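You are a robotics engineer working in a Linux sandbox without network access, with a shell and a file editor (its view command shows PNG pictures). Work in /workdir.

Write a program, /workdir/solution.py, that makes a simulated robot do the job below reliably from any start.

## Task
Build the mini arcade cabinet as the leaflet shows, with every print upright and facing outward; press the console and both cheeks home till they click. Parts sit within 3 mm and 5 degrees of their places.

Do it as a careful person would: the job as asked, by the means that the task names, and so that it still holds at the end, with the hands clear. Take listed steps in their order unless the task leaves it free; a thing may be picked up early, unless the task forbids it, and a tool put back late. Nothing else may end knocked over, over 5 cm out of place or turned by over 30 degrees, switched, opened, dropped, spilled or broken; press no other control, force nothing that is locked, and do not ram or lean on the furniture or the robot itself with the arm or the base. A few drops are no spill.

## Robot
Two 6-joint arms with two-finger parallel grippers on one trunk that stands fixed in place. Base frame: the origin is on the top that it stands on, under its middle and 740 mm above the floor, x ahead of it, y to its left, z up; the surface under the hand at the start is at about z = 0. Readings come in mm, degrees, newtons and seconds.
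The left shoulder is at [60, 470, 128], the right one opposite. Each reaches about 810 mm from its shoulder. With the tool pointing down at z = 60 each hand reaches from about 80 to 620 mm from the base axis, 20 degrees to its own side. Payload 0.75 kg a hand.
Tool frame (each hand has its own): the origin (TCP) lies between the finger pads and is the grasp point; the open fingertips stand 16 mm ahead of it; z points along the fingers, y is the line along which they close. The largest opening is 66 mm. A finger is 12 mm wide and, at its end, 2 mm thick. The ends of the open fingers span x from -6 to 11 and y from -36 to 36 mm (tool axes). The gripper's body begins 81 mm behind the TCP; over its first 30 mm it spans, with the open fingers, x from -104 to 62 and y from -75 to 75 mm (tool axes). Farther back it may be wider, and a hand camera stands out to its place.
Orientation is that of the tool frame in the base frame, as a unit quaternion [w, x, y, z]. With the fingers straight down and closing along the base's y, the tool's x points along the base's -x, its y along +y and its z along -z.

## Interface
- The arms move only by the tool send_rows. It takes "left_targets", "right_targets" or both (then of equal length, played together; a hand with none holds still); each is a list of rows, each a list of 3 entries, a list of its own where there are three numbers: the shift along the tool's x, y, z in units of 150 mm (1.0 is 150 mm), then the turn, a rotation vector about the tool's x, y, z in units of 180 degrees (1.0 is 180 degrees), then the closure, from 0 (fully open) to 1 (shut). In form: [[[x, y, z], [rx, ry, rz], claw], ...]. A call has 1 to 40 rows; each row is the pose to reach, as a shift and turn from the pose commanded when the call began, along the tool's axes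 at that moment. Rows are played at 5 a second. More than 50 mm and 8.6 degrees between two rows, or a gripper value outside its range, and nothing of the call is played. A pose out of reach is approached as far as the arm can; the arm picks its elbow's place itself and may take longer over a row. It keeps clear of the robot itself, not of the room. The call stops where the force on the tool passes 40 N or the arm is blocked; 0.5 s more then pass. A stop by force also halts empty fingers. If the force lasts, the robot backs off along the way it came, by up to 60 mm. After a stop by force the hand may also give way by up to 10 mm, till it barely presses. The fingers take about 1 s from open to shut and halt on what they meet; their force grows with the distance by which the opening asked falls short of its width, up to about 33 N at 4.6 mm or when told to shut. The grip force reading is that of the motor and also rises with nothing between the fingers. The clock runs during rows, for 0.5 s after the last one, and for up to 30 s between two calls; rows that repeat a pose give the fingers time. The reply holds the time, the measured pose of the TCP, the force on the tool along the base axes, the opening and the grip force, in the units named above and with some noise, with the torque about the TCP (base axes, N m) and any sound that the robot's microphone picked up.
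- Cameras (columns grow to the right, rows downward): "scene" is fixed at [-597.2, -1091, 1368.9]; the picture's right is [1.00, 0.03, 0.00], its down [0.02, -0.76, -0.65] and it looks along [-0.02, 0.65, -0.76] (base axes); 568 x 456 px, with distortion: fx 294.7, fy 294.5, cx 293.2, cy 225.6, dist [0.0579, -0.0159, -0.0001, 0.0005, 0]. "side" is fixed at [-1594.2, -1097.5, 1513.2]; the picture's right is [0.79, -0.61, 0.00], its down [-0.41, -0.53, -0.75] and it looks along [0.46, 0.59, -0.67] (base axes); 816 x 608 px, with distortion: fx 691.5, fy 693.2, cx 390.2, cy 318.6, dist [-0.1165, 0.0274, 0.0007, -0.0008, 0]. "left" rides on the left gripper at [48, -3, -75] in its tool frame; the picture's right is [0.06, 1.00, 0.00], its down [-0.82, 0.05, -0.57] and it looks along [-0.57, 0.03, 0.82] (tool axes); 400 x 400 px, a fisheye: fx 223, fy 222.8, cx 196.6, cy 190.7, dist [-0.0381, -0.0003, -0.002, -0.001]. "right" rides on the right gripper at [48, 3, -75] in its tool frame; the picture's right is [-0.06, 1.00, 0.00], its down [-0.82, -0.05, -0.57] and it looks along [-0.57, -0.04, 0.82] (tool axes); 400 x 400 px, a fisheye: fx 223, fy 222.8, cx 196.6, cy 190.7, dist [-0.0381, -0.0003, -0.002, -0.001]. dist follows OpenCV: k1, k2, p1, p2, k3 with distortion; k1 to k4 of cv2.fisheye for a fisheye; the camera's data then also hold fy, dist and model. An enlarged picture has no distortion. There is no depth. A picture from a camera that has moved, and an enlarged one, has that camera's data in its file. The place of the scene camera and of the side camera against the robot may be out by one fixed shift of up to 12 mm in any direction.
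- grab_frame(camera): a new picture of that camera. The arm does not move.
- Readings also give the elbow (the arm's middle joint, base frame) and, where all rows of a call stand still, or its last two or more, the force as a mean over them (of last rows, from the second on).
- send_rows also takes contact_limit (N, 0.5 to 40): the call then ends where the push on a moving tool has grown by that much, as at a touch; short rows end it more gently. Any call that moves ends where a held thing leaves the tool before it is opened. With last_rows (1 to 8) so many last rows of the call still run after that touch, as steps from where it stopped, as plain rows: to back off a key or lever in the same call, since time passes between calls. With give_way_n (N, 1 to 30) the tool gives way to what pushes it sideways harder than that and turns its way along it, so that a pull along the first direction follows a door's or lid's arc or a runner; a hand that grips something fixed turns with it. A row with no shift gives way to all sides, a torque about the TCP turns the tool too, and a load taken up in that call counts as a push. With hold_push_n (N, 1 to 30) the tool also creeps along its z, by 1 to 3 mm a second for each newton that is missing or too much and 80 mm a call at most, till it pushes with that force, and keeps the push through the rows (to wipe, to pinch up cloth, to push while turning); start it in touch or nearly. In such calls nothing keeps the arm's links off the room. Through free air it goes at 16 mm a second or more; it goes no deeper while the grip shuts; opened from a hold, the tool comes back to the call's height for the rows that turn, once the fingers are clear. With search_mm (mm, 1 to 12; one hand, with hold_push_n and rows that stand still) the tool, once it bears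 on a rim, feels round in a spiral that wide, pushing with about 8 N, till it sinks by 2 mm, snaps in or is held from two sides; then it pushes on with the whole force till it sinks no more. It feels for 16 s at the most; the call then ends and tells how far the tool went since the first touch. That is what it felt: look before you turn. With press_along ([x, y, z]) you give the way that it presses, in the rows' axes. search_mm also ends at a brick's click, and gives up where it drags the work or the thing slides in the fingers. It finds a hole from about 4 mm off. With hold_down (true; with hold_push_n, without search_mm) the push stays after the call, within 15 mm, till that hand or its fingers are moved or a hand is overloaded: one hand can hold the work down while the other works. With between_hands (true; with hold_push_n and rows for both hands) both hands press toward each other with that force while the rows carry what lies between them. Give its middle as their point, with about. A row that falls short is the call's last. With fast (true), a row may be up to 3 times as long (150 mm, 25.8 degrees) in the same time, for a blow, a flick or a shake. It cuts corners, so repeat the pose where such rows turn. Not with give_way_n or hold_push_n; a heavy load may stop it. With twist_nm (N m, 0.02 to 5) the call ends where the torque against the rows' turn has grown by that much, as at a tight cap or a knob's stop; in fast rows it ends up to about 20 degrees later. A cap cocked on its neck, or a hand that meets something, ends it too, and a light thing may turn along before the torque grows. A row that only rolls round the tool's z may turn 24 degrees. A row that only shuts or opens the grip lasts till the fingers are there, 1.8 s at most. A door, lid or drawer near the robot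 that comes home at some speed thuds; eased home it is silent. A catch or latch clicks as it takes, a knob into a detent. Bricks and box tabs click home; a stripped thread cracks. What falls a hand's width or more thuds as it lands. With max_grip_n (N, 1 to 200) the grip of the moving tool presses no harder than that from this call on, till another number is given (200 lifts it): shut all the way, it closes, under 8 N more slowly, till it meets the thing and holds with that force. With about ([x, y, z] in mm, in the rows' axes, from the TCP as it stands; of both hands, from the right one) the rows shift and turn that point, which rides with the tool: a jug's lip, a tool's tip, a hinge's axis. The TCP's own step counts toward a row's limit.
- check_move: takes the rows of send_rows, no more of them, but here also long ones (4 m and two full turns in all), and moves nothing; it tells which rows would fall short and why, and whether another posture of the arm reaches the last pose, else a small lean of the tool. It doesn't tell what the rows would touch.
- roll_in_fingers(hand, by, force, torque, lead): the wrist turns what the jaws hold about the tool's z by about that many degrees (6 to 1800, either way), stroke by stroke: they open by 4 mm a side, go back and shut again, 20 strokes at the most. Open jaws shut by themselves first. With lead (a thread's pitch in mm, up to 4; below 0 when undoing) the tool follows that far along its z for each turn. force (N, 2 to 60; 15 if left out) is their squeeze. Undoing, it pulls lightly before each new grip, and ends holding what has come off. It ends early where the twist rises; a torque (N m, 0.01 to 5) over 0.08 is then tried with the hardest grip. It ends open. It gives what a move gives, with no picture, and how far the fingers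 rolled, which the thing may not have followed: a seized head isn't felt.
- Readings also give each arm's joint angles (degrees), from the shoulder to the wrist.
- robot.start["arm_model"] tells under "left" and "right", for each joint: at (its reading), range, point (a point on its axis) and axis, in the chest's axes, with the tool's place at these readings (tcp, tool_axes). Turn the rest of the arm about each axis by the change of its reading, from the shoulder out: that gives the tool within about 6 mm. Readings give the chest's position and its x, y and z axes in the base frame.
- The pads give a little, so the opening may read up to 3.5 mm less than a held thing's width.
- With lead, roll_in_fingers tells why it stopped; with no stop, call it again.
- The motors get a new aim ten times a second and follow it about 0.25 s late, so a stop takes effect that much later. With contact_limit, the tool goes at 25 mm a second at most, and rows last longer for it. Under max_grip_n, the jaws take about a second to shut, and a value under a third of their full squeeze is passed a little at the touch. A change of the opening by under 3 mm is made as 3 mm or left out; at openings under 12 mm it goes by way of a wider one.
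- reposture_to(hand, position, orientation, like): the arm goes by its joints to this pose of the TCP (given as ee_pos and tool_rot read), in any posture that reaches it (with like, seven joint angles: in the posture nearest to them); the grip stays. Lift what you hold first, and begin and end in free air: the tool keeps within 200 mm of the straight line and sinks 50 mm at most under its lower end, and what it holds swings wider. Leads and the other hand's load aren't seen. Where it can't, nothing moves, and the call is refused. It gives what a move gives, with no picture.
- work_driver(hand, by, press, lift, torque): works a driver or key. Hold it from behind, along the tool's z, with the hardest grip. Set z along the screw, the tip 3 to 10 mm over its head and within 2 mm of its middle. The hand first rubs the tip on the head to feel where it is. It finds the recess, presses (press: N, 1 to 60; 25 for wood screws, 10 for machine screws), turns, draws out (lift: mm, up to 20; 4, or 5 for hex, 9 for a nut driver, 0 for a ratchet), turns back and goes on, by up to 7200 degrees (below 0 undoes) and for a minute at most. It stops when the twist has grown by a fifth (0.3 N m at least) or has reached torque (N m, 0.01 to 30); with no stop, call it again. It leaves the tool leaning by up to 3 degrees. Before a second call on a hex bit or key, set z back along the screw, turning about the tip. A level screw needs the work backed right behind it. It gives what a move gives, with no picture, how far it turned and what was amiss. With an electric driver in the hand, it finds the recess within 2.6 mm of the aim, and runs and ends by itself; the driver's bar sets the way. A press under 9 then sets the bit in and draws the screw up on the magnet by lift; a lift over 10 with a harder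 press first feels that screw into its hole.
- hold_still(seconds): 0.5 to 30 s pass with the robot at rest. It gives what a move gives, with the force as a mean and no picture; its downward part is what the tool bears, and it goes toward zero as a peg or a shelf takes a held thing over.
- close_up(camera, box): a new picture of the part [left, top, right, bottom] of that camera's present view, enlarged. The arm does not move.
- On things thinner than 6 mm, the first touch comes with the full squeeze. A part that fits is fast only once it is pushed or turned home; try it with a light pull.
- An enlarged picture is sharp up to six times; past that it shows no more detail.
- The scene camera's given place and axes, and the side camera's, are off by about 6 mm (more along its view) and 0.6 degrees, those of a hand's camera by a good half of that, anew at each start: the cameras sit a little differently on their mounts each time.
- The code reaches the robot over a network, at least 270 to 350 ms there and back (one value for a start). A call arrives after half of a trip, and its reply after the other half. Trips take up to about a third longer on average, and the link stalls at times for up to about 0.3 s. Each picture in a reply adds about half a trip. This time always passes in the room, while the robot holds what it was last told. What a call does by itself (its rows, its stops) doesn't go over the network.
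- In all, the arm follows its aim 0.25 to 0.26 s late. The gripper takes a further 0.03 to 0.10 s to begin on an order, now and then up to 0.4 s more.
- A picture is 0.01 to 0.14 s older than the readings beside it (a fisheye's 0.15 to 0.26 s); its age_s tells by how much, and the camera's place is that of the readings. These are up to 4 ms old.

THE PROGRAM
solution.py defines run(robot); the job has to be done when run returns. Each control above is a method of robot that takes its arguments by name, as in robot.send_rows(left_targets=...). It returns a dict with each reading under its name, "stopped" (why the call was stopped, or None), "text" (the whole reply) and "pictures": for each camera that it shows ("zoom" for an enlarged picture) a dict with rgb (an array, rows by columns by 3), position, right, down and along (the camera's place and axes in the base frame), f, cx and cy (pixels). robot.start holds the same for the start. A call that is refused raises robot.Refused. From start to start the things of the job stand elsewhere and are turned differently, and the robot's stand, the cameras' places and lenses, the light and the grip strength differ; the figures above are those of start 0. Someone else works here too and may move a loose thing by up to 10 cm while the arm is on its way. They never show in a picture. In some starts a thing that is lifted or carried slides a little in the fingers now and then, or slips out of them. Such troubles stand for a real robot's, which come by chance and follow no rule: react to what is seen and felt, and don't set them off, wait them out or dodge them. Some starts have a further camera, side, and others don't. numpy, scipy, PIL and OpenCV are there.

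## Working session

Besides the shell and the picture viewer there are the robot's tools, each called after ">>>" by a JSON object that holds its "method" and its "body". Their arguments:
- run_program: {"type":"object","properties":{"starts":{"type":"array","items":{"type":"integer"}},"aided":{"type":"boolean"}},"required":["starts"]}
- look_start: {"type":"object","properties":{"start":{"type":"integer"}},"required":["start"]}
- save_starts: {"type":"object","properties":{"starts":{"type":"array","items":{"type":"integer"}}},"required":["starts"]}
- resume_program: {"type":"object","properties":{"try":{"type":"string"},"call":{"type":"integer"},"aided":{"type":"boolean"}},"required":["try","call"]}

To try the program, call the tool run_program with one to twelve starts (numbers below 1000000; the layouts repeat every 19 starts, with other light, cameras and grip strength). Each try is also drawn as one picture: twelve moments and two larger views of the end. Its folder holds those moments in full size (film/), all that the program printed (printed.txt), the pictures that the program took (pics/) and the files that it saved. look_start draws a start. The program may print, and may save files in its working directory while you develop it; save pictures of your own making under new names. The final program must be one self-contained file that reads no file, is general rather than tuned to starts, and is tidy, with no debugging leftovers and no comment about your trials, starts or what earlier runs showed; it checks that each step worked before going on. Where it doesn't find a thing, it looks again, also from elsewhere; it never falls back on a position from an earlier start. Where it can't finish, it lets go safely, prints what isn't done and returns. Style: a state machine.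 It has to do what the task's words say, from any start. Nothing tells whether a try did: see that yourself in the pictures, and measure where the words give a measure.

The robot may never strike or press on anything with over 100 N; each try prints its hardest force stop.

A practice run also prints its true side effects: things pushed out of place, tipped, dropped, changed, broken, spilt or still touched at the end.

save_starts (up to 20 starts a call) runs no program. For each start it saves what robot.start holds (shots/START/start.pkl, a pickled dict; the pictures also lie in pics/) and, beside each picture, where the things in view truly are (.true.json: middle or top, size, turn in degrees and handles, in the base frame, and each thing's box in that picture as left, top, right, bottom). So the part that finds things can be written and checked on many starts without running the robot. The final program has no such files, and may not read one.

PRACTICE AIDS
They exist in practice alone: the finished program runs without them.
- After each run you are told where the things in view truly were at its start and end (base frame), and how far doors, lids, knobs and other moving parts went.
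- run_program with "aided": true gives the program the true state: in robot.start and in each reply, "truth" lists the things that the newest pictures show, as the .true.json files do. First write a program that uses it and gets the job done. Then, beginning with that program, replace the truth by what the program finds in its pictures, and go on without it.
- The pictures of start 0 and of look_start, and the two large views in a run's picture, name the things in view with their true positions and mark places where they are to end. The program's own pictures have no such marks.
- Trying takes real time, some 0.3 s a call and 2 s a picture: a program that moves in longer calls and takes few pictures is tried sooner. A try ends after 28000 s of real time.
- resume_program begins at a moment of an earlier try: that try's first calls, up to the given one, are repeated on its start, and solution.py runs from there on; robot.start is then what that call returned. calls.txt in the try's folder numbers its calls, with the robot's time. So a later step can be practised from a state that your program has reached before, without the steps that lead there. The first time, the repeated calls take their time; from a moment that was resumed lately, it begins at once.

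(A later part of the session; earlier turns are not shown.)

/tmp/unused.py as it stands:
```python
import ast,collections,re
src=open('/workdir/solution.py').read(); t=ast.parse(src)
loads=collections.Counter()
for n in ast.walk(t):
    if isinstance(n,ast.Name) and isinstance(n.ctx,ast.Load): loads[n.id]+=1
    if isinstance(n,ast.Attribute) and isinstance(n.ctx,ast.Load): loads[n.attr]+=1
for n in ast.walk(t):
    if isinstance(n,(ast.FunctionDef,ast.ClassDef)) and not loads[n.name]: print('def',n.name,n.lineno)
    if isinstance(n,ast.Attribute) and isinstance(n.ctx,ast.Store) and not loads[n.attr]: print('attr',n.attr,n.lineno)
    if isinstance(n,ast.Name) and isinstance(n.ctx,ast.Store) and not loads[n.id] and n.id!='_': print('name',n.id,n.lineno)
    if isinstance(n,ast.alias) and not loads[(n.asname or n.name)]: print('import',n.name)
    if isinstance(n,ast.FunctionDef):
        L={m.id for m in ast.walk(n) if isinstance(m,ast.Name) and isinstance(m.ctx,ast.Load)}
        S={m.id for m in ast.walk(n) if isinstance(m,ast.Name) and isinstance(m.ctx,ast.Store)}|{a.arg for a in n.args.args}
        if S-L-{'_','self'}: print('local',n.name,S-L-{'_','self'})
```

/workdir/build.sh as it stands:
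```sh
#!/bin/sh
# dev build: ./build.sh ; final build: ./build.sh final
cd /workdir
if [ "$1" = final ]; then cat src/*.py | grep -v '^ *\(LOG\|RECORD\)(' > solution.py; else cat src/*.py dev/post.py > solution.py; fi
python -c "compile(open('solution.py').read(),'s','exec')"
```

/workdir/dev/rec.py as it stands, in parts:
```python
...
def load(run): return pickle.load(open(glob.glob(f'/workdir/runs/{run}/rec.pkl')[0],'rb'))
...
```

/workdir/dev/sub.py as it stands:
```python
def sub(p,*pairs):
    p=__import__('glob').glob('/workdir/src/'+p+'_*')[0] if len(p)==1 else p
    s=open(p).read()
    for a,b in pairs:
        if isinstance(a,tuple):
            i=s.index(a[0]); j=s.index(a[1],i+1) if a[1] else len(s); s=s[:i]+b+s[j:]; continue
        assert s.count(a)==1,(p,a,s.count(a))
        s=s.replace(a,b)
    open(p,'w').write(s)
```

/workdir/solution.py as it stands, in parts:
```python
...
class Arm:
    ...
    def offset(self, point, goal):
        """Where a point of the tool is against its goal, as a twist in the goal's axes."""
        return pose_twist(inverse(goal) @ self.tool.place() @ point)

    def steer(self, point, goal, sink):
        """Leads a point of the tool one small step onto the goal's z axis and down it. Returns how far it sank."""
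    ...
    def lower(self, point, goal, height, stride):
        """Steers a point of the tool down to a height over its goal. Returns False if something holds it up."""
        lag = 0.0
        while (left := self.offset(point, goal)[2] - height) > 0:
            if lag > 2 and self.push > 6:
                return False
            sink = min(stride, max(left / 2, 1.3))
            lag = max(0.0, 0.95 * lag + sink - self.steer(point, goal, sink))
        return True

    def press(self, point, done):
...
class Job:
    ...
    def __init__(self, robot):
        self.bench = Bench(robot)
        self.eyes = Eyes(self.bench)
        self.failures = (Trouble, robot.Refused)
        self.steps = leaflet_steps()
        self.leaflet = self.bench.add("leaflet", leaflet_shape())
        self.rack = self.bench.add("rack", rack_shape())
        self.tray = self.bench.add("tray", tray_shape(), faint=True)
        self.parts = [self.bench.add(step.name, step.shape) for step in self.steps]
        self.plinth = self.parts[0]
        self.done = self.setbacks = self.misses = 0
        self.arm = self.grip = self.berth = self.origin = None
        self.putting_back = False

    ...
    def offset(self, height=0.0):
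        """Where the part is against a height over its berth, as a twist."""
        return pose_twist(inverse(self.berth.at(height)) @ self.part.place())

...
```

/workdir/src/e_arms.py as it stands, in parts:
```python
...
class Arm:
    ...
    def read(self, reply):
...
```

View /workdir/v/a.png

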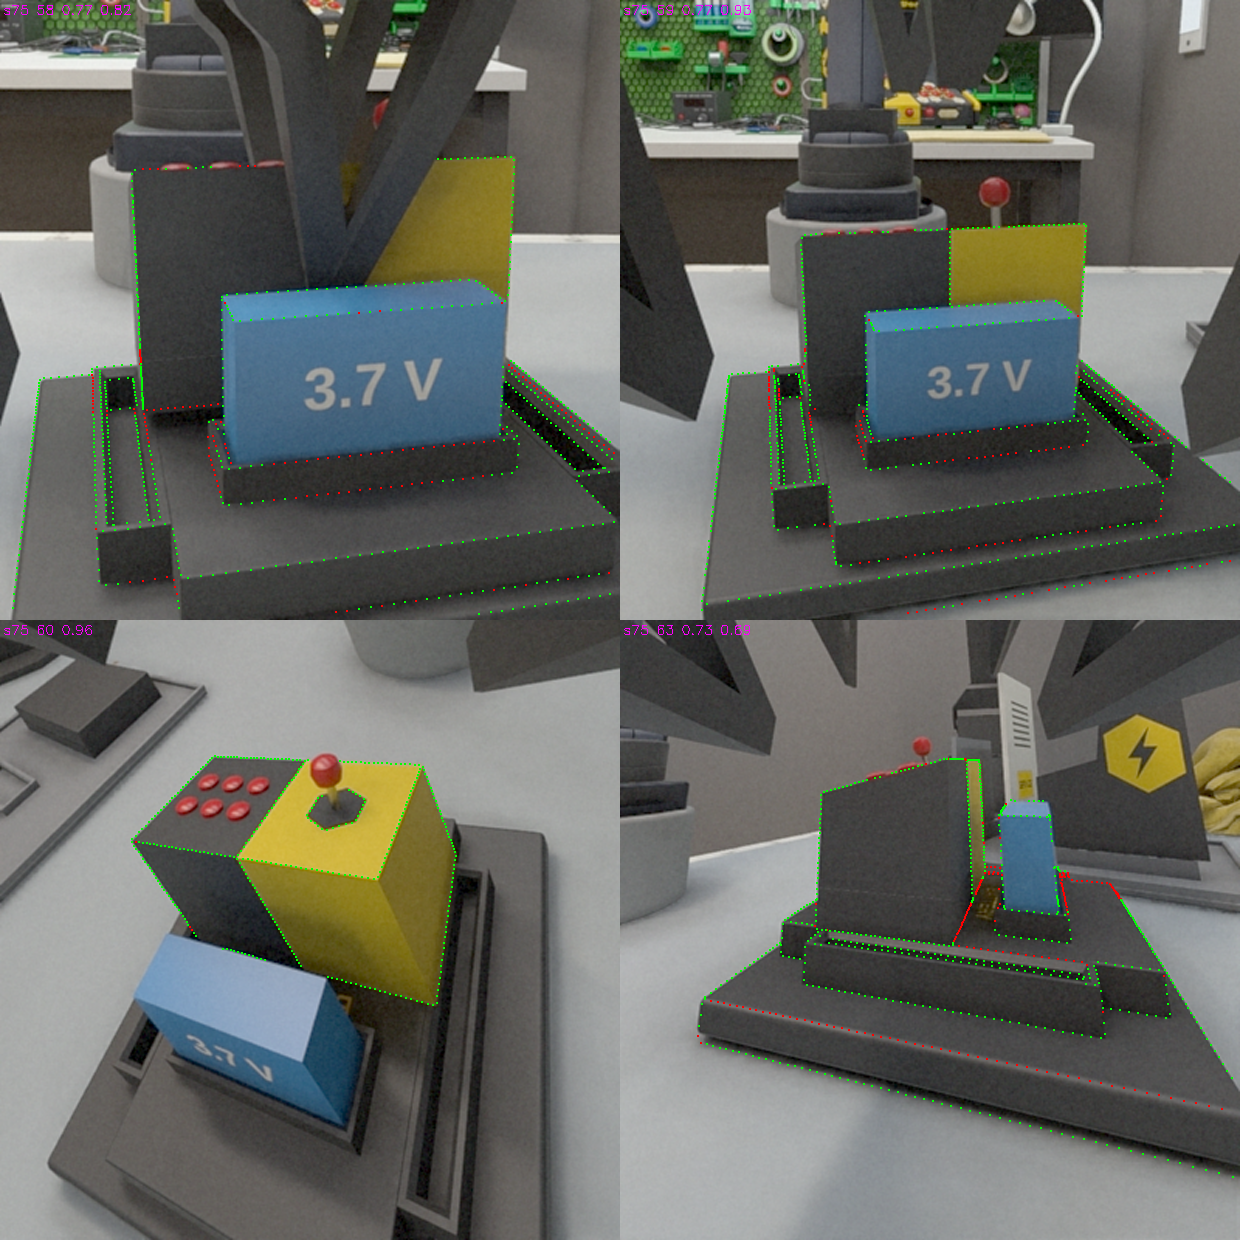

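```bash
cd /workdir && cat > /tmp/so.py <<'EOF'
import glob,pickle,re,numpy as np
np.set_printoptions(suppress=True,precision=0)
for f in sorted(glob.glob('/workdir/runs/0[12]*/log.txt')):
    L=open(f).read().split('\n')
    idx=[i for i,l in enumerate(L) if l.startswith('   !!') and 'left the tool' in l]
    if not idx: continue
    try: C=pickle.load(open(f.replace('log.txt','calls.pkl'),'rb'))
    except Exception as e: continue
    for i in idx:
        t=float(L[i].split()[1]); h='left' if '(left' in L[i] else 'right'
        st=[l for l in L[:i] if l.startswith('STATE')]
        g=[l for l in L[:i] if l.startswith('gripped')]
        if not st or not g: continue
        lift=[l for l in st if 'lift' in l]
        t0=float(lift[-1].split()[-1]) if lift else 0
        k=min(range(len(C)),key=lambda j:abs(C[j]['time']-t)); k0=min(range(len(C)),key=lambda j:abs(C[j]['time']-t0))
        nxt=[l for l in L[i:] if l.startswith('  pic') and g[-1].split()[1] in l][:1]
        print(f.split('/')[3],g[-1].split()[1],st[-1].split()[1],round(t-t0,1),C[k][h]['tool'][:3,3]-C[k0][h]['tool'][:3,3],L[i].split('row')[1][:4],'thud' in L[i],nxt)
EOF
python /tmp/so.py
```

```text
013_start11 yellow recover 385.0 [-132.  -88.  -95.]  5 ( False ['  pic 51 l yellow:0.24(5.6,180.0)']
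013_start12 plinth carry_over 122.5 [-125.   39. -171.]  7 ( False ['  pic 21 r plinth:0.78(11.5,169.4)']
014_start19 roof lift 3.6 [-2. -0. 37.]  1 ( False ['  pic 91 r roof:0.96(2.0,179.7)']
015_start30 plinth carry_over 7.1 [55. 97. 67.]  17  False ['  pic 22 l plinth:0.86(8.5,168.4)']
015_start35 roof lift 3.3 [ 1.  1. 34.]  7 ( False ['  pic 91 r roof:0.94(3.3,180.0)']
016_start42 plinth carry_over 4.5 [ 9. 18. 85.]  4 ( False ['  pic 20 l plinth:0.35(6.2,4.0)']
017_start55 roof lift 3.5 [-0.  2. 33.]  7 ( False ['  pic 92 r roof:0.97(2.4,179.9)']
018_start68 plinth carry_over 5.6 [  2. -28. 161.]  8 ( False ['  pic 23 r plinth17:0.31(4.8,3.1)']
018_start68 plinth carry_over 4.7 [ 7. 31. 94.]  4 ( False ['  pic 28 r plinth17:0.31(6.6,4.4)']
018_start69 plinth carry_over 5.1 [ 18.  30. 116.]  8 ( False ['  pic 20 l plinth17:0.12(0.0,180.0)']
020_start74 plinth carry_over 6.3 [-6. 33. 47.]  13  False ['  pic 20 l plinth17:0.84(6.6,167.1)']
020_start75 console lift 3.1 [ 3.  2. 38.]  8 ( False ['  pic 43 r console:0.97(10.0,179.7)']
020_start75 console lift 3.3 [ 2.  1. 36.]  8 ( False ['  pic 48 r console:0.96(17.0,179.4)']
020_start80 roof lift 3.3 [ 1. -0. 34.]  8 ( False ['  pic 90 r roof:0.89(4.1,176.4)']
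```

```bash
cd /workdir && export OMP_NUM_THREADS=1 OPENBLAS_NUM_THREADS=1 && cat > /tmp/edit4.py <<'EOF'
exec(open('/workdir/dev/sub.py').read())
sub('e', ('''        while (left := self.offset(point, goal)[2] - height) > 0:
            if lag > 2 and self.push > 6:
                return False
''', '''        for _ in range(120):
            left = self.offset(point, goal)[2] - height
            if left <= 0 or (lag > 2 and self.push > 6):
                break
'''), ('''self.steer(point, goal, sink))
        return True
''', '''self.steer(point, goal, sink))
        return left <= 0
'''))
sub('g', ('(Trouble, robot.Refused)', '(Trouble, robot.Refused, np.linalg.LinAlgError)'))
EOF
python /tmp/edit4.py && ./build.sh && (python dev/mock.py 19 27 & python dev/mock.py 28 31; wait) && ./build.sh final && python /tmp/unused.py; awk 'length > 120' solution.py; grep -n "DEV\|LOG\|RECORD\|open(\|truth\|pickle" solution.py; grep -n "#" solution.py | grep -v -- "-----" | cut -c1-150; wc -l solution.py; cp solution.py dev/final_v5.py; md5sum solution.py
```

```text
19 done 8 648 106 422 13 512 ['site [195.0   5.0] -76.0 [15.0 15.0 15.0 15.0 15.0 13.7 14.5 15.0] 22.8']
28 done 8 674 103 425 13 510 ['site [195.0   0.0] -76.0 [15.0 15.0 15.0 15.0 15.0 13.7 14.5 15.0] 22.5']
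27 done 8 684 100 425 13 507 ['site [195.0  15.0] -76.0 [15.0 13.3 14.7 15.0 15.0 14.1 14.5 11.9] 30.5']
31 done 8 659 102 423 13 503 ['site [195.0   5.0] -76.0 [15.0  8.5 15.0 15.0 15.0 13.7 14.5 15.0] 19.8']
22:# Geometry. Lengths are in mm, angles in degrees, poses are 4 x 4 matrices.
105:# Shapes of the parts: unions of coloured convex solids. A part's frame lies
106:# under its middle; x points to the cabinet's right, y to its back, z up.
330:# Fitting shapes to the edges in a picture.
556:# Searching a picture for a thing by its colours.
643:# The arms' kinematics.
685:# The estimate: one Kalman filter over a tree of frames. It holds the errors
686:# of the joints and of the camera mounts together with the parts' poses.
793:# A fitted pose, the twist by which the prior held the fit back, its covariance and the share of outline found.
860:# Moving the arms.
879:    FLEX = doubt(0.35, 0.35, 0.15, 0.15)                          # the tool's error that changes with posture
880:    PLAY = np.array([0.08, 0.5, 0.3, 0.08, 0.1, 0.1])             # how far friction holds each joint back
881:    STIFFNESS = np.array([13.1, 80.7, 69.1, 3.2, 11.3, 3.2])      # of the joints, in N mm per degree squared
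882:    NEAR_ENOUGH = np.array([0.015, 0.04, 0.04, 0.35, 0.35, 0.3])  # joint errors that are left uncorrected
1068:# Planning where the arms go and where they look from.
1115:        # Other things may lie at the table's ends, so only the fingers go low there.
1236:# Finding things and keeping track of them.
1396:# The steps of the leaflet.
1408:    seat: tuple           # the part's place in the plinth's frame
1409:    entry: float          # how far it slides down from where it first engages
1410:    pinches: list         # where the fingertips can take it, the best first
1411:    shows: list           # the directions from which it is best seen
1412:    clicks: bool = False  # whether it has to be pressed home
1413:    stored: tuple = None  # its place in the rack
1448:    host: Thing         # what takes it; None for the table
1449:    place: np.ndarray   # its pose in the host
1450:    entry: float = 0.0  # the height of the mouth over that
1451:    aside: float = 0.0  # the side (along x) on which there is room to come in
1462:# The state machine. Each state is a method that returns the next state:
1463:#
1464:#   survey > find > grasp > lift > carry_over > align > enter > seat > release > check > find (next part) or finish
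1465:#
1466:# A state whose check fails raises Trouble, which leads to recover and from there back in, or to put_back.
1511:    # Choices.
1559:    # What the states share.
1659:    # The states.
1703:        # A neighbour that stays unseen after it has been sought anew is only hidden by the hand.
1874 solution.py
9099c0a25c7f3f304b22d9f908375b8f  solution.py
```

```bash
cd /workdir && md5sum solution.py dev/final_v5.py && ls runs | tail -4
```

```text
9099c0a25c7f3f304b22d9f908375b8f  solution.py
9099c0a25c7f3f304b22d9f908375b8f  dev/final_v5.py
020_start78
020_start79
020_start80
020_start81
```

>>> {"method": "run_program", "body": {"starts": [82,83,84,85,86,87,88,89,90,91,92,93]}}

```text
start 82: the program ran to its end; ended at 811 s after 583 calls; force stops 0; side effects: none; picture: runs/021_start82/film.png
truly, at the start (base frame, mm): cabinet plinth middle [163.0, -6.0, 15.0], turned 156.0 degrees; battery pack middle [204.0, -260.0, 22.0], turned -90.0 degrees; service panel middle [162.0, 197.0, 74.0], turned -86.0 degrees; screen panel middle [118.0, 195.0, 49.0], turned -86.0 degrees; marquee roof middle [134.0, -260.0, 17.0], turned -90.0 degrees; control console middle [272.0, -260.0, 37.0], turned -90.0 degrees; yellow side cheek middle [230.0, 242.0, 80.0], turned -86.0 degrees; black side cheek middle [235.0, 162.0, 80.0], turned -86.0 degrees; mini cabinet leaflet middle [491.0, -44.0, 133.0], turned -74.0 degrees; cabinet parts tray middle [200.0, -260.0, 6.0], turned -90.0 degrees; panel rack middle [190.0, 199.0, 10.0], turned -86.0 degrees; yellow t-shirt middle [349.0, 467.0, 32.0], its own corners (two of the hem, then the upper outer ends) [[344.0, 546.0, 1.0], [353.0, 474.0, 1.0], [251.0, 418.0, 1.0], [426.0, 522.0,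 1.0]], the middle of its top edge [327.0, 383.0, 5.0], 20% lying open; yellow filament spool middle [630.0, 501.0, 90.0], turned -105.0 degrees
truly, at the end (base frame, mm): cabinet plinth middle [194.0, 5.0, 15.0], turned -76.0 degrees; battery pack middle [217.0, 11.0, 37.0], turned -76.0 degrees; service panel middle [232.0, 14.0, 89.0], turned -76.0 degrees; screen panel middle [202.0, 7.0, 114.0], turned -76.0 degrees; marquee roof middle [213.0, 9.0, 163.0], turned -76.0 degrees; control console middle [174.0, 0.0, 52.0], turned -76.0 degrees; yellow side cheek middle [181.0, 46.0, 85.0], turned -76.0 degrees; black side cheek middle [202.0, -37.0, 85.0], turned -76.0 degrees; yellow t-shirt middle [349.0, 467.0, 32.0], its own corners (two of the hem, then the upper outer ends) [[344.0, 546.0, 1.0], [353.0, 474.0, 1.0], [251.0, 418.0, 1.0], [426.0, 522.0, 1.0]], the middle of its top edge [327.0, 383.0, 5.0], 20% lying open; cabinet parts tray middle [199.0, -261.0, 6.0], turned -90.0 degrees; panel rack middle [188.0, 203.0, 10.0], turned -86.0 degrees; mini cabinet leaflet middle [491.0, -44.0, 133.0], turned -74.0 degrees; yellow filament spool middle [630.0, 501.0, 90.0], turned -105.0 degrees; black filament spool middle [630.0, 505.0, 30.0], turned -65.0 degrees
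The cabinet is built.

start 83: the program ran to its end; ended at 845 s after 585 calls; force stops 0; side effects: none; picture: runs/021_start83/film.png
truly, at the start (base frame, mm): cabinet plinth middle [242.0, -30.0, 15.0], turned -98.0 degrees; battery pack middle [240.0, -301.0, 22.0], turned -38.0 degrees; service panel middle [158.0, 207.0, 74.0], turned -103.0 degrees; screen panel middle [115.0, 217.0, 49.0], turned -103.0 degrees; marquee roof middle [120.0, -258.0, 17.0], turned -97.0 degrees; control console middle [352.0, -205.0, 32.0], turned 84.0 degrees; yellow side cheek middle [236.0, 229.0, 80.0], turned -103.0 degrees; black side cheek middle [217.0, 152.0, 80.0], turned -103.0 degrees; mini cabinet leaflet middle [537.0, -72.0, 133.0], turned -99.0 degrees; panel rack middle [185.0, 201.0, 10.0], turned -103.0 degrees; cabinet parts tray middle [185.0, -267.0, 6.0], turned -97.0 degrees; yellow t-shirt middle [349.0, 467.0, 32.0], its own corners (two of the hem, then the upper outer ends) [[344.0, 546.0, 1.0], [353.0, 474.0, 1.0], [251.0, 418.0, 1.0], [426.0, 522.0, 1.0]], the middle of its top edge [327.0, 383.0, 5.0], 20% lying open
truly, at the end (base frame, mm): cabinet plinth middle [194.0, 2.0, 15.0], turned -76.0 degrees; battery pack middle [217.0, 8.0, 37.0], turned 104.0 degrees; service panel middle [233.0, 11.0, 89.0], turned -76.0 degrees; screen panel middle [203.0, 4.0, 114.0], turned -75.0 degrees; marquee roof middle [213.0, 7.0, 163.0], turned -75.0 degrees; control console middle [175.0, -3.0, 52.0], turned -76.0 degrees; yellow side cheek middle [181.0, 43.0, 85.0], turned -76.0 degrees; black side cheek middle [203.0, -41.0, 85.0], turned -75.0 degrees; yellow t-shirt middle [349.0, 467.0, 32.0], its own corners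 (two of the hem, then the upper outer ends) [[344.0, 546.0, 1.0], [353.0, 474.0, 1.0], [251.0, 418.0, 1.0], [426.0, 522.0, 1.0]], the middle of its top edge [327.0, 383.0, 5.0], 20% lying open; cabinet parts tray middle [185.0, -267.0, 6.0], turned -97.0 degrees; panel rack middle [183.0, 203.0, 10.0], turned -103.0 degrees; mini cabinet leaflet middle [537.0, -72.0, 133.0], turned -99.0 degrees; yellow filament spool middle [630.0, 501.0, 90.0], turned -105.0 degrees; black filament spool middle [630.0, 505.0, 30.0], turned -65.0 degrees
The cabinet is built.

start 84: the program ran to its end; ended at 906 s after 644 calls; force stops 0; side effects: none; picture: runs/021_start84/film.png
truly, at the start (base frame, mm): cabinet plinth middle [265.0, -25.0, 15.0], turned 8.0 degrees; battery pack middle [213.0, -316.0, 23.0], turned -111.0 degrees; service panel middle [175.0, 209.0, 74.0], turned -90.0 degrees; screen panel middle [131.0, 209.0, 49.0], turned -90.0 degrees; marquee roof middle [23.0, -262.0, 12.0], turned -108.0 degrees; control console middle [360.0, -205.0, 32.0], turned 63.0 degrees; yellow side cheek middle [246.0, 249.0, 80.0], turned -90.0 degrees; black side cheek middle [246.0, 169.0, 80.0], turned -90.0 degrees; mini cabinet leaflet middle [523.0, -68.0, 133.0], turned -93.0 degrees; panel rack middle [203.0, 209.0, 10.0], turned -90.0 degrees; cabinet parts tray middle [200.0, -260.0, 6.0], turned -90.0 degrees; yellow t-shirt middle [349.0, 467.0, 32.0], its own corners (two of the hem, then the upper outer ends) [[345.0, 546.0, 1.0], [353.0, 474.0, 1.0], [251.0, 418.0, 1.0], [426.0, 522.0, 1.0]], the middle of its top edge [327.0, 383.0, 5.0], 20% lying open; yellow filament spool middle [630.0, 501.0, 90.0], turned -105.0 degrees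; black filament spool middle [630.0, 505.0, 30.0], turned -65.0 degrees
truly, at the end (base frame, mm): cabinet plinth middle [195.0, 19.0, 15.0], turned -75.0 degrees; battery pack middle [218.0, 26.0, 37.0], turned 105.0 degrees; service panel middle [233.0, 30.0, 89.0], turned -75.0 degrees; screen panel middle [203.0, 22.0, 114.0], turned -75.0 degrees; marquee roof middle [214.0, 24.0, 163.0], turned -75.0 degrees; control console middle [175.0, 14.0, 52.0], turned -75.0 degrees; yellow side cheek middle [182.0, 60.0, 85.0], turned -75.0 degrees; black side cheek middle [203.0, -23.0, 85.0], turned -75.0 degrees; yellow t-shirt middle [349.0, 467.0, 32.0], its own corners (two of the hem, then the upper outer ends) [[345.0, 546.0, 1.0], [353.0, 474.0, 1.0], [251.0, 418.0, 1.0], [426.0, 522.0, 1.0]], the middle of its top edge [327.0, 383.0, 5.0], 20% lying open; cabinet parts tray middle [193.0, -265.0, 6.0], turned -81.0 degrees; panel rack middle [199.0, 216.0, 10.0], turned -90.0 degrees; mini cabinet leaflet middle [523.0, -68.0, 133.0], turned -93.0 degrees; yellow filament spool middle [630.0, 501.0, 90.0], turned -105.0 degrees; black filament spool middle [630.0, 505.0, 30.0], turned -65.0 degrees
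In the state 'carry_over': the left arm was stopped: stopped in row 11 (left hand): the held thing left the tool; the commanded pose is now the measured one
The cabinet is built.

start 85: the program ran to its end; ended at 824 s after 581 calls; force stops 0; side effects: none; picture: runs/021_start85/film.png
truly, at the start (base frame, mm): cabinet plinth middle [176.0, -27.0, 15.0], turned 37.0 degrees; battery pack middle [204.0, -260.0, 22.0], turned -90.0 degrees; service panel middle [157.0, 187.0, 74.0], turned -91.0 degrees; screen panel middle [113.0, 187.0, 49.0], turned -91.0 degrees; marquee roof middle [29.0, -229.0, 12.0], turned 98.0 degrees; control console middle [266.0, -250.0, 37.0], turned 61.0 degrees; yellow side cheek middle [228.0, 226.0, 80.0], turned -91.0 degrees; black side cheek middle [227.0, 146.0, 80.0], turned -91.0 degrees; mini cabinet leaflet middle [494.0, -48.0, 133.0], turned -110.0 degrees; panel rack middle [185.0, 187.0, 10.0], turned -91.0 degrees; cabinet parts tray middle [200.0, -260.0, 6.0], turned -90.0 degrees; yellow t-shirt middle [349.0, 467.0, 32.0], its own corners (two of the hem, then the upper outer ends) [[345.0, 546.0, 1.0], [353.0, 474.0, 1.0], [251.0, 418.0, 1.0], [426.0, 522.0, 1.0]], the middle of its top edge [327.0, 383.0, 5.0], 20% lying open
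truly, at the end (base frame, mm): cabinet plinth middle [194.0, 4.0, 15.0], turned -76.0 degrees; battery pack middle [217.0, 10.0, 37.0], turned -76.0 degrees; service panel middle [233.0, 13.0, 89.0], turned -76.0 degrees; screen panel middle [203.0, 6.0, 114.0], turned -76.0 degrees; marquee roof middle [213.0, 8.0, 163.0], turned -76.0 degrees; control console middle [174.0, -1.0, 52.0], turned -76.0 degrees; yellow side cheek middle [182.0, 45.0, 85.0], turned -76.0 degrees; black side cheek middle [202.0, -38.0, 85.0], turned -76.0 degrees; yellow t-shirt middle [349.0, 467.0, 32.0], its own corners (two of the hem, then the upper outer ends) [[345.0, 546.0, 1.0], [353.0, 474.0, 1.0], [251.0, 418.0, 1.0], [426.0, 522.0, 1.0]], the middle of its top edge [327.0, 383.0, 5.0], 20% lying open; cabinet parts tray middle [199.0, -262.0, 6.0], turned -90.0 degrees; panel rack middle [183.0, 193.0, 10.0], turned -91.0 degrees; mini cabinet leaflet middle [494.0, -48.0, 133.0], turned -110.0 degrees; yellow filament spool middle [630.0, 501.0, 90.0], turned -105.0 degrees; black filament spool middle [630.0, 505.0, 30.0], turned -65.0 degrees
The cabinet is built.

start 86: the program ran to its end; ended at 850 s after 600 calls; force stops 0; side effects: none; picture: runs/021_start86/film.png
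truly, at the start (base frame, mm): cabinet plinth middle [173.0, -40.0, 15.0], turned -100.0 degrees; battery pack middle [204.0, -260.0, 22.0], turned -90.0 degrees; service panel middle [169.0, 166.0, 74.0], turned -81.0 degrees; screen panel middle [126.0, 159.0, 49.0], turned -81.0 degrees; marquee roof middle [134.0, -260.0, 17.0], turned -90.0 degrees; control console middle [32.0, -235.0, 32.0], turned -4.0 degrees; yellow side cheek middle [233.0, 216.0, 80.0], turned -81.0 degrees; black side cheek middle [245.0, 137.0, 80.0], turned -81.0 degrees; panel rack middle [197.0, 170.0, 10.0], turned -81.0 degrees; mini cabinet leaflet middle [519.0, -47.0, 133.0], turned -76.0 degrees; cabinet parts tray middle [200.0, -260.0, 6.0], turned -90.0 degrees; yellow t-shirt middle [349.0, 467.0, 32.0], its own corners (two of the hem, then the upper outer ends) [[345.0, 546.0, 1.0], [353.0, 474.0, 1.0], [251.0, 418.0, 1.0], [426.0, 522.0, 1.0]], the middle of its top edge [327.0, 383.0, 5.0], 20% lying open
truly, at the end (base frame, mm): cabinet plinth middle [189.0, -3.0, 15.0], turned -76.0 degrees; battery pack middle [212.0, 3.0, 37.0], turned 105.0 degrees; service panel middle [228.0, 8.0, 89.0], turned -76.0 degrees; screen panel middle [198.0, 0.0, 114.0], turned -76.0 degrees; marquee roof middle [209.0, 2.0, 163.0], turned -75.0 degrees; control console middle [170.0, -8.0, 52.0], turned -76.0 degrees; yellow side cheek middle [177.0, 38.0, 85.0], turned -76.0 degrees; black side cheek middle [198.0, -45.0, 85.0], turned -76.0 degrees; yellow t-shirt middle [349.0, 467.0, 32.0], its own corners (two of the hem, then the upper outer ends) [[345.0, 546.0, 1.0], [353.0, 474.0, 1.0], [251.0, 418.0, 1.0], [426.0, 522.0, 1.0]], the middle of its top edge [327.0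, 383.0, 5.0], 20% lying open; cabinet parts tray middle [199.0, -262.0, 6.0], turned -90.0 degrees; panel rack middle [194.0, 176.0, 10.0], turned -81.0 degrees; mini cabinet leaflet middle [519.0, -47.0, 133.0], turned -76.0 degrees; yellow filament spool middle [630.0, 501.0, 90.0], turned -105.0 degrees; black filament spool middle [630.0, 505.0, 30.0], turned -65.0 degrees
The cabinet is built.

start 87: the program ran to its end; ended at 799 s after 577 calls; force stops 0; side effects: none; picture: runs/021_start87/film.png
truly, at the start (base frame, mm): cabinet plinth middle [154.0, -60.0, 15.0], turned 154.0 degrees; battery pack middle [221.0, -266.0, 22.0], turned -81.0 degrees; service panel middle [157.0, 209.0, 74.0], turned -90.0 degrees; screen panel middle [113.0, 209.0, 49.0], turned -90.0 degrees; marquee roof middle [10.0, -266.0, 12.0], turned -86.0 degrees; control console middle [289.0, -255.0, 37.0], turned -81.0 degrees; yellow side cheek middle [228.0, 249.0, 80.0], turned -90.0 degrees; black side cheek middle [228.0, 169.0, 80.0], turned -90.0 degrees; mini cabinet leaflet middle [511.0, -4.0, 133.0], turned -105.0 degrees; panel rack middle [185.0, 209.0, 10.0], turned -90.0 degrees; cabinet parts tray middle [218.0, -267.0, 6.0], turned -81.0 degrees; yellow t-shirt middle [349.0, 467.0, 32.0], its own corners (two of the hem, then the upper outer ends) [[344.0, 546.0, 1.0], [353.0, 474.0, 1.0], [251.0, 418.0, 1.0], [426.0, 522.0, 1.0]], the middle of its top edge [327.0, 383.0, 5.0], 20% lying open
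truly, at the end (base frame, mm): cabinet plinth middle [195.0, 14.0, 15.0], turned -75.0 degrees; battery pack middle [219.0, 20.0, 37.0], turned -75.0 degrees; service panel middle [234.0, 25.0, 89.0], turned -75.0 degrees; screen panel middle [204.0, 16.0, 114.0], turned -74.0 degrees; marquee roof middle [215.0, 19.0, 163.0], turned -74.0 degrees; control console middle [176.0, 8.0, 52.0], turned -75.0 degrees; yellow side cheek middle [182.0, 54.0, 85.0], turned -74.0 degrees; black side cheek middle [205.0, -28.0, 85.0], turned -75.0 degrees; yellow t-shirt middle [349.0, 467.0, 32.0], its own corners (two of the hem, then the upper outer ends) [[344.0, 546.0, 1.0], [353.0, 474.0, 1.0], [251.0, 418.0, 1.0], [426.0, 522.0, 1.0]], the middle of its top edge [327.0, 383.0, 5.0], 20% lying open; cabinet parts tray middle [216.0, -269.0, 6.0], turned -81.0 degrees; panel rack middle [182.0, 216.0, 10.0], turned -89.0 degrees; yellow filament spool middle [630.0, 501.0, 90.0], turned -105.0 degrees; mini cabinet leaflet middle [511.0, -4.0, 133.0], turned -105.0 degrees; black filament spool middle [630.0, 505.0, 30.0], turned -65.0 degrees
The cabinet is built.

start 88: the program ran to its end; ended at 879 s after 624 calls; force stops 0; side effects: none; picture: runs/021_start88/film.png
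truly, at the start (base frame, mm): cabinet plinth middle [220.0, -26.0, 15.0], turned 157.0 degrees; battery pack middle [148.0, -314.0, 22.0], turned -102.0 degrees; service panel middle [169.0, 183.0, 74.0], turned -86.0 degrees; screen panel middle [125.0, 180.0, 49.0], turned -86.0 degrees; marquee roof middle [37.0, -211.0, 12.0], turned 86.0 degrees; control console middle [272.0, -260.0, 37.0], turned -90.0 degrees; yellow side cheek middle [236.0, 228.0, 80.0], turned -86.0 degrees; black side cheek middle [243.0, 149.0, 80.0], turned -86.0 degrees; mini cabinet leaflet middle [498.0, -52.0, 133.0], turned -81.0 degrees; panel rack middle [197.0, 185.0, 10.0], turned -86.0 degrees; cabinet parts tray middle [200.0, -260.0, 6.0], turned -90.0 degrees; yellow t-shirt middle [349.0, 467.0, 32.0], its own corners (two of the hem, then the upper outer ends) [[345.0, 546.0, 1.0], [353.0, 474.0, 1.0], [251.0, 418.0, 1.0], [426.0, 522.0, 1.0]], the middle of its top edge [327.0, 383.0, 5.0], 20% lying open
truly, at the end (base frame, mm): cabinet plinth middle [196.0, 5.0, 15.0], turned -76.0 degrees; service panel middle [234.0, 14.0, 89.0], turned -77.0 degrees; screen panel middle [205.0, 7.0, 114.0], turned -76.0 degrees; marquee roof middle [215.0, 9.0, 163.0], turned -76.0 degrees; control console middle [176.0, 0.0, 52.0], turned -77.0 degrees; yellow side cheek middle [184.0, 46.0, 85.0], turned -77.0 degrees; black side cheek middle [204.0, -38.0, 85.0], turned -76.0 degrees; yellow t-shirt middle [349.0, 467.0, 32.0], its own corners (two of the hem, then the upper outer ends) [[345.0, 546.0, 1.0], [353.0, 474.0, 1.0], [251.0, 418.0, 1.0], [426.0, 522.0, 1.0]], the middle of its top edge [327.0, 383.0, 5.0], 20% lying open; cabinet parts tray middle [200.0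, -261.0, 6.0], turned -90.0 degrees; panel rack middle [194.0, 191.0, 10.0], turned -86.0 degrees; mini cabinet leaflet middle [498.0, -52.0, 133.0], turned -81.0 degrees; yellow filament spool middle [630.0, 501.0, 90.0], turned -105.0 degrees; black filament spool middle [630.0, 505.0, 30.0], turned -65.0 degrees
The cabinet is built.

start 89: the program ran to its end; ended at 853 s after 605 calls; force stops 0; side effects: none; picture: runs/021_start89/film.png
truly, at the start (base frame, mm): cabinet plinth middle [194.0, -24.0, 15.0], turned 129.0 degrees; battery pack middle [204.0, -260.0, 22.0], turned -90.0 degrees; service panel middle [157.0, 204.0, 74.0], turned -103.0 degrees; screen panel middle [114.0, 214.0, 49.0], turned -103.0 degrees; marquee roof middle [134.0, -260.0, 17.0], turned -90.0 degrees; control console middle [348.0, -206.0, 32.0], turned -97.0 degrees; yellow side cheek middle [235.0, 227.0, 80.0], turned -103.0 degrees; black side cheek middle [217.0, 149.0, 80.0], turned -103.0 degrees; mini cabinet leaflet middle [523.0, 9.0, 133.0], turned -83.0 degrees; cabinet parts tray middle [200.0, -260.0, 6.0], turned -90.0 degrees; panel rack middle [184.0, 198.0, 10.0], turned -103.0 degrees; yellow t-shirt middle [349.0, 467.0, 32.0], its own corners (two of the hem, then the upper outer ends) [[345.0, 546.0, 1.0], [353.0, 474.0, 1.0], [251.0, 418.0, 1.0], [426.0, 522.0, 1.0]], the middle of its top edge [327.0, 383.0, 5.0], 20% lying open; yellow filament spool middle [630.0, 501.0, 90.0], turned -105.0 degrees; black filament spool middle [630.0, 505.0, 30.0], turned -65.0 degrees
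truly, at the end (base frame, mm): cabinet plinth middle [185.0, 2.0, 15.0], turned -77.0 degrees; battery pack middle [209.0, 7.0, 37.0], turned 103.0 degrees; service panel middle [224.0, 11.0, 89.0], turned -77.0 degrees; screen panel middle [194.0, 4.0, 114.0], turned -77.0 degrees; marquee roof middle [204.0, 6.0, 163.0], turned -77.0 degrees; control console middle [166.0, -3.0, 52.0], turned -77.0 degrees; yellow side cheek middle [173.0, 43.0, 85.0], turned -77.0 degrees; black side cheek middle [193.0, -41.0, 85.0], turned -77.0 degrees; yellow t-shirt middle [349.0, 467.0, 32.0], its own corners (two of the hem, then the upper outer ends) [[345.0, 546.0, 1.0], [353.0, 474.0, 1.0], [251.0, 418.0, 1.0], [426.0, 522.0, 1.0]], the middle of its top edge [327.0, 383.0, 5.0], 20% lying open; cabinet parts tray middle [200.0, -261.0, 6.0], turned -90.0 degrees; panel rack middle [181.0, 205.0, 10.0], turned -103.0 degrees; yellow filament spool middle [630.0, 501.0, 90.0], turned -105.0 degrees; mini cabinet leaflet middle [523.0, 9.0, 133.0], turned -83.0 degrees; black filament spool middle [630.0, 505.0, 30.0], turned -65.0 degrees
The cabinet is built.

start 90: the program ran to its end; ended at 831 s after 588 calls; force stops 0; side effects: none; picture: runs/021_start90/film.png
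truly, at the start (base frame, mm): cabinet plinth middle [202.0, -17.0, 15.0], turned -92.0 degrees; battery pack middle [233.0, -231.0, 22.0], turned 21.0 degrees; service panel middle [172.0, 201.0, 74.0], turned -85.0 degrees; screen panel middle [128.0, 197.0, 49.0], turned -85.0 degrees; marquee roof middle [23.0, -213.0, 12.0], turned 8.0 degrees; control console middle [296.0, -286.0, 37.0], turned -98.0 degrees; yellow side cheek middle [239.0, 248.0, 80.0], turned -85.0 degrees; black side cheek middle [247.0, 168.0, 80.0], turned -85.0 degrees; mini cabinet leaflet middle [515.0, -70.0, 133.0], turned -73.0 degrees; yellow t-shirt middle [349.0, 467.0, 32.0], its own corners (two of the hem, then the upper outer ends) [[345.0, 546.0, 1.0], [353.0, 474.0, 1.0], [251.0, 418.0, 1.0], [426.0, 522.0, 1.0]], the middle of its top edge [327.0, 383.0, 5.0], 20% lying open; panel rack middle [200.0, 204.0, 10.0], turned -85.0 degrees; cabinet parts tray middle [225.0, -277.0, 6.0], turned -98.0 degrees; yellow filament spool middle [630.0, 501.0, 90.0], turned -105.0 degrees; black filament spool middle [630.0, 505.0, 30.0], turned -65.0 degrees
truly, at the end (base frame, mm): cabinet plinth middle [192.0, 15.0, 15.0], turned -75.0 degrees; battery pack middle [215.0, 21.0, 37.0], turned 105.0 degrees; service panel middle [231.0, 26.0, 89.0], turned -75.0 degrees; screen panel middle [201.0, 17.0, 114.0], turned -75.0 degrees; marquee roof middle [211.0, 19.0, 163.0], turned -75.0 degrees; control console middle [173.0, 9.0, 52.0], turned -75.0 degrees; yellow side cheek middle [179.0, 56.0, 85.0], turned -75.0 degrees; black side cheek middle [201.0, -27.0, 85.0], turned -75.0 degrees; yellow t-shirt middle [349.0, 467.0, 32.0], its own corners (two of the hem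, then the upper outer ends) [[345.0, 546.0, 1.0], [353.0, 474.0, 1.0], [251.0, 418.0, 1.0], [426.0, 522.0, 1.0]], the middle of its top edge [327.0, 383.0, 5.0], 20% lying open; cabinet parts tray middle [225.0, -277.0, 6.0], turned -98.0 degrees; panel rack middle [198.0, 209.0, 10.0], turned -84.0 degrees; mini cabinet leaflet middle [515.0, -70.0, 133.0], turned -73.0 degrees; yellow filament spool middle [630.0, 501.0, 90.0], turned -105.0 degrees; black filament spool middle [630.0, 505.0, 30.0], turned -65.0 degrees
The cabinet is built.

start 91: the program ran to its end; ended at 848 s after 598 calls; force stops 0; side effects: none; picture: runs/021_start91/film.png
truly, at the start (base frame, mm): cabinet plinth middle [174.0, 9.0, 15.0], turned -40.0 degrees; battery pack middle [204.0, -210.0, 22.0], turned -90.0 degrees; service panel middle [172.0, 250.0, 74.0], turned -90.0 degrees; screen panel middle [128.0, 250.0, 49.0], turned -90.0 degrees; marquee roof middle [134.0, -210.0, 17.0], turned -90.0 degrees; control console middle [272.0, -210.0, 37.0], turned -90.0 degrees; yellow side cheek middle [243.0, 290.0, 80.0], turned -90.0 degrees; black side cheek middle [243.0, 210.0, 80.0], turned -90.0 degrees; mini cabinet leaflet middle [549.0, 15.0, 133.0], turned -102.0 degrees; cabinet parts tray middle [200.0, -210.0, 6.0], turned -90.0 degrees; panel rack middle [200.0, 250.0, 10.0], turned -90.0 degrees; yellow t-shirt middle [349.0, 517.0, 32.0], its own corners (two of the hem, then the upper outer ends) [[344.0, 596.0, 1.0], [353.0, 524.0, 1.0], [251.0, 468.0, 1.0], [426.0, 572.0, 1.0]], the middle of its top edge [327.0, 433.0, 5.0], 20% lying open
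truly, at the end (base frame, mm): cabinet plinth middle [178.0, 59.0, 15.0], turned -76.0 degrees; battery pack middle [201.0, 65.0, 37.0], turned 104.0 degrees; service panel middle [217.0, 68.0, 89.0], turned -76.0 degrees; screen panel middle [187.0, 61.0, 114.0], turned -76.0 degrees; marquee roof middle [197.0, 63.0, 163.0], turned -76.0 degrees; control console middle [158.0, 54.0, 52.0], turned -76.0 degrees; yellow side cheek middle [166.0, 100.0, 85.0], turned -77.0 degrees; black side cheek middle [186.0, 17.0, 85.0], turned -76.0 degrees; panel rack middle [196.0, 257.0, 10.0], turned -90.0 degrees; yellow t-shirt middle [349.0, 517.0, 32.0], its own corners (two of the hem, then the upper outer ends) [[344.0, 596.0, 1.0], [353.0, 524.0, 1.0], [251.0, 468.0, 1.0], [426.0, 572.0, 1.0]], the middle of its top edge [327.0, 433.0, 5.0], 20% lying open; cabinet parts tray middle [199.0, -212.0, 6.0], turned -90.0 degrees; mini cabinet leaflet middle [549.0, 15.0, 133.0], turned -102.0 degrees; yellow filament spool middle [630.0, 551.0, 90.0], turned -105.0 degrees; mug middle [640.0, -530.0, 48.0], turned -50.0 degrees
The cabinet is built.

start 92: the program ran to its end; ended at 844 s after 595 calls; force stops 0; side effects: none; picture: runs/021_start92/film.png
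truly, at the start (base frame, mm): cabinet plinth middle [200.0, -36.0, 15.0], turned 2.0 degrees; battery pack middle [204.0, -260.0, 22.0], turned -90.0 degrees; service panel middle [162.0, 175.0, 74.0], turned -84.0 degrees; screen panel middle [119.0, 171.0, 49.0], turned -84.0 degrees; marquee roof middle [134.0, -260.0, 17.0], turned -90.0 degrees; control console middle [272.0, -260.0, 37.0], turned -90.0 degrees; yellow side cheek middle [229.0, 222.0, 80.0], turned -84.0 degrees; black side cheek middle [237.0, 143.0, 80.0], turned -84.0 degrees; mini cabinet leaflet middle [492.0, -76.0, 133.0], turned -86.0 degrees; cabinet parts tray middle [200.0, -260.0, 6.0], turned -90.0 degrees; panel rack middle [190.0, 178.0, 10.0], turned -84.0 degrees; yellow t-shirt middle [349.0, 467.0, 32.0], its own corners (two of the hem, then the upper outer ends) [[345.0, 546.0, 1.0], [353.0, 474.0, 1.0], [251.0, 418.0, 1.0], [426.0, 522.0, 1.0]], the middle of its top edge [327.0, 383.0, 5.0], 20% lying open
truly, at the end (base frame, mm): cabinet plinth middle [196.0, -3.0, 15.0], turned -76.0 degrees; battery pack middle [219.0, 3.0, 37.0], turned 104.0 degrees; service panel middle [234.0, 7.0, 89.0], turned -76.0 degrees; screen panel middle [205.0, -1.0, 114.0], turned -76.0 degrees; marquee roof middle [215.0, 1.0, 163.0], turned -76.0 degrees; control console middle [176.0, -8.0, 52.0], turned -76.0 degrees; yellow side cheek middle [183.0, 38.0, 85.0], turned -76.0 degrees; black side cheek middle [204.0, -45.0, 85.0], turned -76.0 degrees; yellow t-shirt middle [349.0, 467.0, 32.0], its own corners (two of the hem, then the upper outer ends) [[345.0, 546.0, 1.0], [353.0, 474.0, 1.0], [251.0, 418.0, 1.0], [426.0, 522.0, 1.0]], the middle of its top edge [327.0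, 383.0, 5.0], 20% lying open; cabinet parts tray middle [199.0, -261.0, 6.0], turned -90.0 degrees; panel rack middle [189.0, 182.0, 10.0], turned -85.0 degrees; mini cabinet leaflet middle [492.0, -76.0, 133.0], turned -86.0 degrees; yellow filament spool middle [630.0, 501.0, 90.0], turned -105.0 degrees; black filament spool middle [630.0, 505.0, 30.0], turned -65.0 degrees
The cabinet is built.

start 93: the program ran to its end; ended at 841 s after 585 calls; force stops 0; side effects: none; picture: runs/021_start93/film.png
truly, at the start (base frame, mm): cabinet plinth middle [261.0, -31.0, 15.0], turned 109.0 degrees; battery pack middle [203.0, -266.0, 22.0], turned -90.0 degrees; service panel middle [172.0, 200.0, 74.0], turned -90.0 degrees; screen panel middle [128.0, 200.0, 49.0], turned -90.0 degrees; marquee roof middle [133.0, -266.0, 17.0], turned -90.0 degrees; control console middle [281.0, -286.0, 37.0], turned 93.0 degrees; yellow side cheek middle [243.0, 240.0, 80.0], turned -90.0 degrees; black side cheek middle [243.0, 160.0, 80.0], turned -90.0 degrees; mini cabinet leaflet middle [503.0, -17.0, 133.0], turned -99.0 degrees; panel rack middle [200.0, 200.0, 10.0], turned -90.0 degrees; yellow t-shirt middle [349.0, 467.0, 32.0], its own corners (two of the hem, then the upper outer ends) [[345.0, 546.0, 1.0], [353.0, 474.0, 1.0], [251.0, 418.0, 1.0], [426.0, 522.0, 1.0]], the middle of its top edge [327.0, 383.0, 5.0], 20% lying open; cabinet parts tray middle [199.0, -266.0, 6.0], turned -90.0 degrees; yellow filament spool middle [630.0, 501.0, 90.0], turned -105.0 degrees; black filament spool middle [630.0, 505.0, 30.0], turned -65.0 degrees
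truly, at the end (base frame, mm): cabinet plinth middle [199.0, 6.0, 15.0], turned -75.0 degrees; battery pack middle [222.0, 13.0, 37.0], turned -75.0 degrees; service panel middle [238.0, 16.0, 89.0], turned -74.0 degrees; screen panel middle [208.0, 8.0, 114.0], turned -74.0 degrees; marquee roof middle [218.0, 10.0, 163.0], turned -75.0 degrees; control console middle [180.0, 0.0, 52.0], turned -75.0 degrees; yellow side cheek middle [186.0, 47.0, 85.0], turned -75.0 degrees; black side cheek middle [209.0, -36.0, 85.0], turned -75.0 degrees; yellow t-shirt middle [349.0, 467.0, 32.0], its own corners (two of the hem, then the upper outer ends) [[345.0, 546.0, 1.0], [353.0, 474.0, 1.0], [251.0, 418.0, 1.0], [426.0, 522.0, 1.0]], the middle of its top edge [327.0, 383.0, 5.0], 20% lying open; cabinet parts tray middle [199.0, -267.0, 6.0], turned -90.0 degrees; panel rack middle [195.0, 210.0, 10.0], turned -90.0 degrees; yellow filament spool middle [630.0, 501.0, 90.0], turned -105.0 degrees; mini cabinet leaflet middle [503.0, -17.0, 133.0], turned -99.0 degrees; black filament spool middle [630.0, 505.0, 30.0], turned -65.0 degrees
The cabinet is built.
```

```bash
cd /workdir; ls runs/021_start88/pics/*.png | tail -32 | xargs -n1 basename | tr '\n' ' '; echo; ls runs/021_start88/film; grep -n -i "left the tool\|stopped" runs/021_start84/calls.txt | head; sed -n 60,75p runs/021_start84/calls.txt | cut -c1-140; ls runs/021_start84/pics/*.png | sed -n 28,62p | xargs -n1 basename | tr '\n' ' '
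python - <<'EOF'
import glob
from PIL import Image, ImageDraw
def mont(files,cols,size,out):
    rows=-(-len(files)//cols); M=Image.new('RGB',(cols*size,rows*size))
    for k,f in enumerate(files):
        im=Image.open(f).convert('RGB').resize((size,size)); ImageDraw.Draw(im).text((3,3),f.split('/')[-1],fill=(255,0,255)); M.paste(im,((k%cols)*size,(k//cols)*size))
    M.save(out)
z=sorted(glob.glob('runs/021_start88/pics/*zoom.png'))
mont(z[-44:][::3][:15],5,280,'v/b88.png')
z=sorted(glob.glob('runs/021_start84/pics/*.png'))
mont(z[27:57],6,230,'v/b84.png')
EOF
```

```text
418_zoom.png 437_zoom.png 440_zoom.png 442_zoom.png 444_zoom.png 463_zoom.png 465_zoom.png 467_zoom.png 470_zoom.png 472_zoom.png 489_zoom.png 529_zoom.png 533_zoom.png 535_zoom.png 537_zoom.png 552_zoom.png 554_zoom.png 557_zoom.png 560_zoom.png 562_zoom.png 578_zoom.png 609_zoom.png 612_zoom.png 614_zoom.png 616_zoom.png 629_zoom.png 632_zoom.png 634_zoom.png 638_zoom.png 640_zoom.png 660_zoom.png 675_zoom.png 
00_0s.png
01_41s.png
02_65s.png
03_104s.png
04_155s.png
05_219s.png
06_273s.png
07_376s.png
08_526s.png
09_683s.png
10_757s.png
11_879s.png
60 97.7 s grab_frame
61 100.1 s hold_still
62 100.3 s close_up
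63 105.0 s send_rows
64 105.2 s close_up
65 109.2 s send_rows
66 113.2 s send_rows
67 113.6 s close_up
68 115.1 s send_rows
69 115.4 s close_up
70 116.6 s send_rows
71 117.6 s send_rows
72 118.6 s send_rows
73 119.6 s send_rows
74 120.6 s send_rows
75 121.6 s send_rows
064_zoom.png 066_right.png 069_zoom.png 071_zoom.png 073_right.png 076_zoom.png 078_zoom.png 082_zoom.png 085_zoom.png 101_zoom.png 103_zoom.png 105_zoom.png 141_zoom.png 145_right.png 147_right.png 149_zoom.png 152_zoom.png 154_zoom.png 156_zoom.png 167_zoom.png 169_zoom.png 210_zoom.png 212_zoom.png 214_zoom.png 218_zoom.png 220_zoom.png 235_zoom.png 243_zoom.png 247_zoom.png 249_zoom.png 251_zoom.png 270_zoom.png 272_zoom.png 274_zoom.png 277_zoom.png 
```

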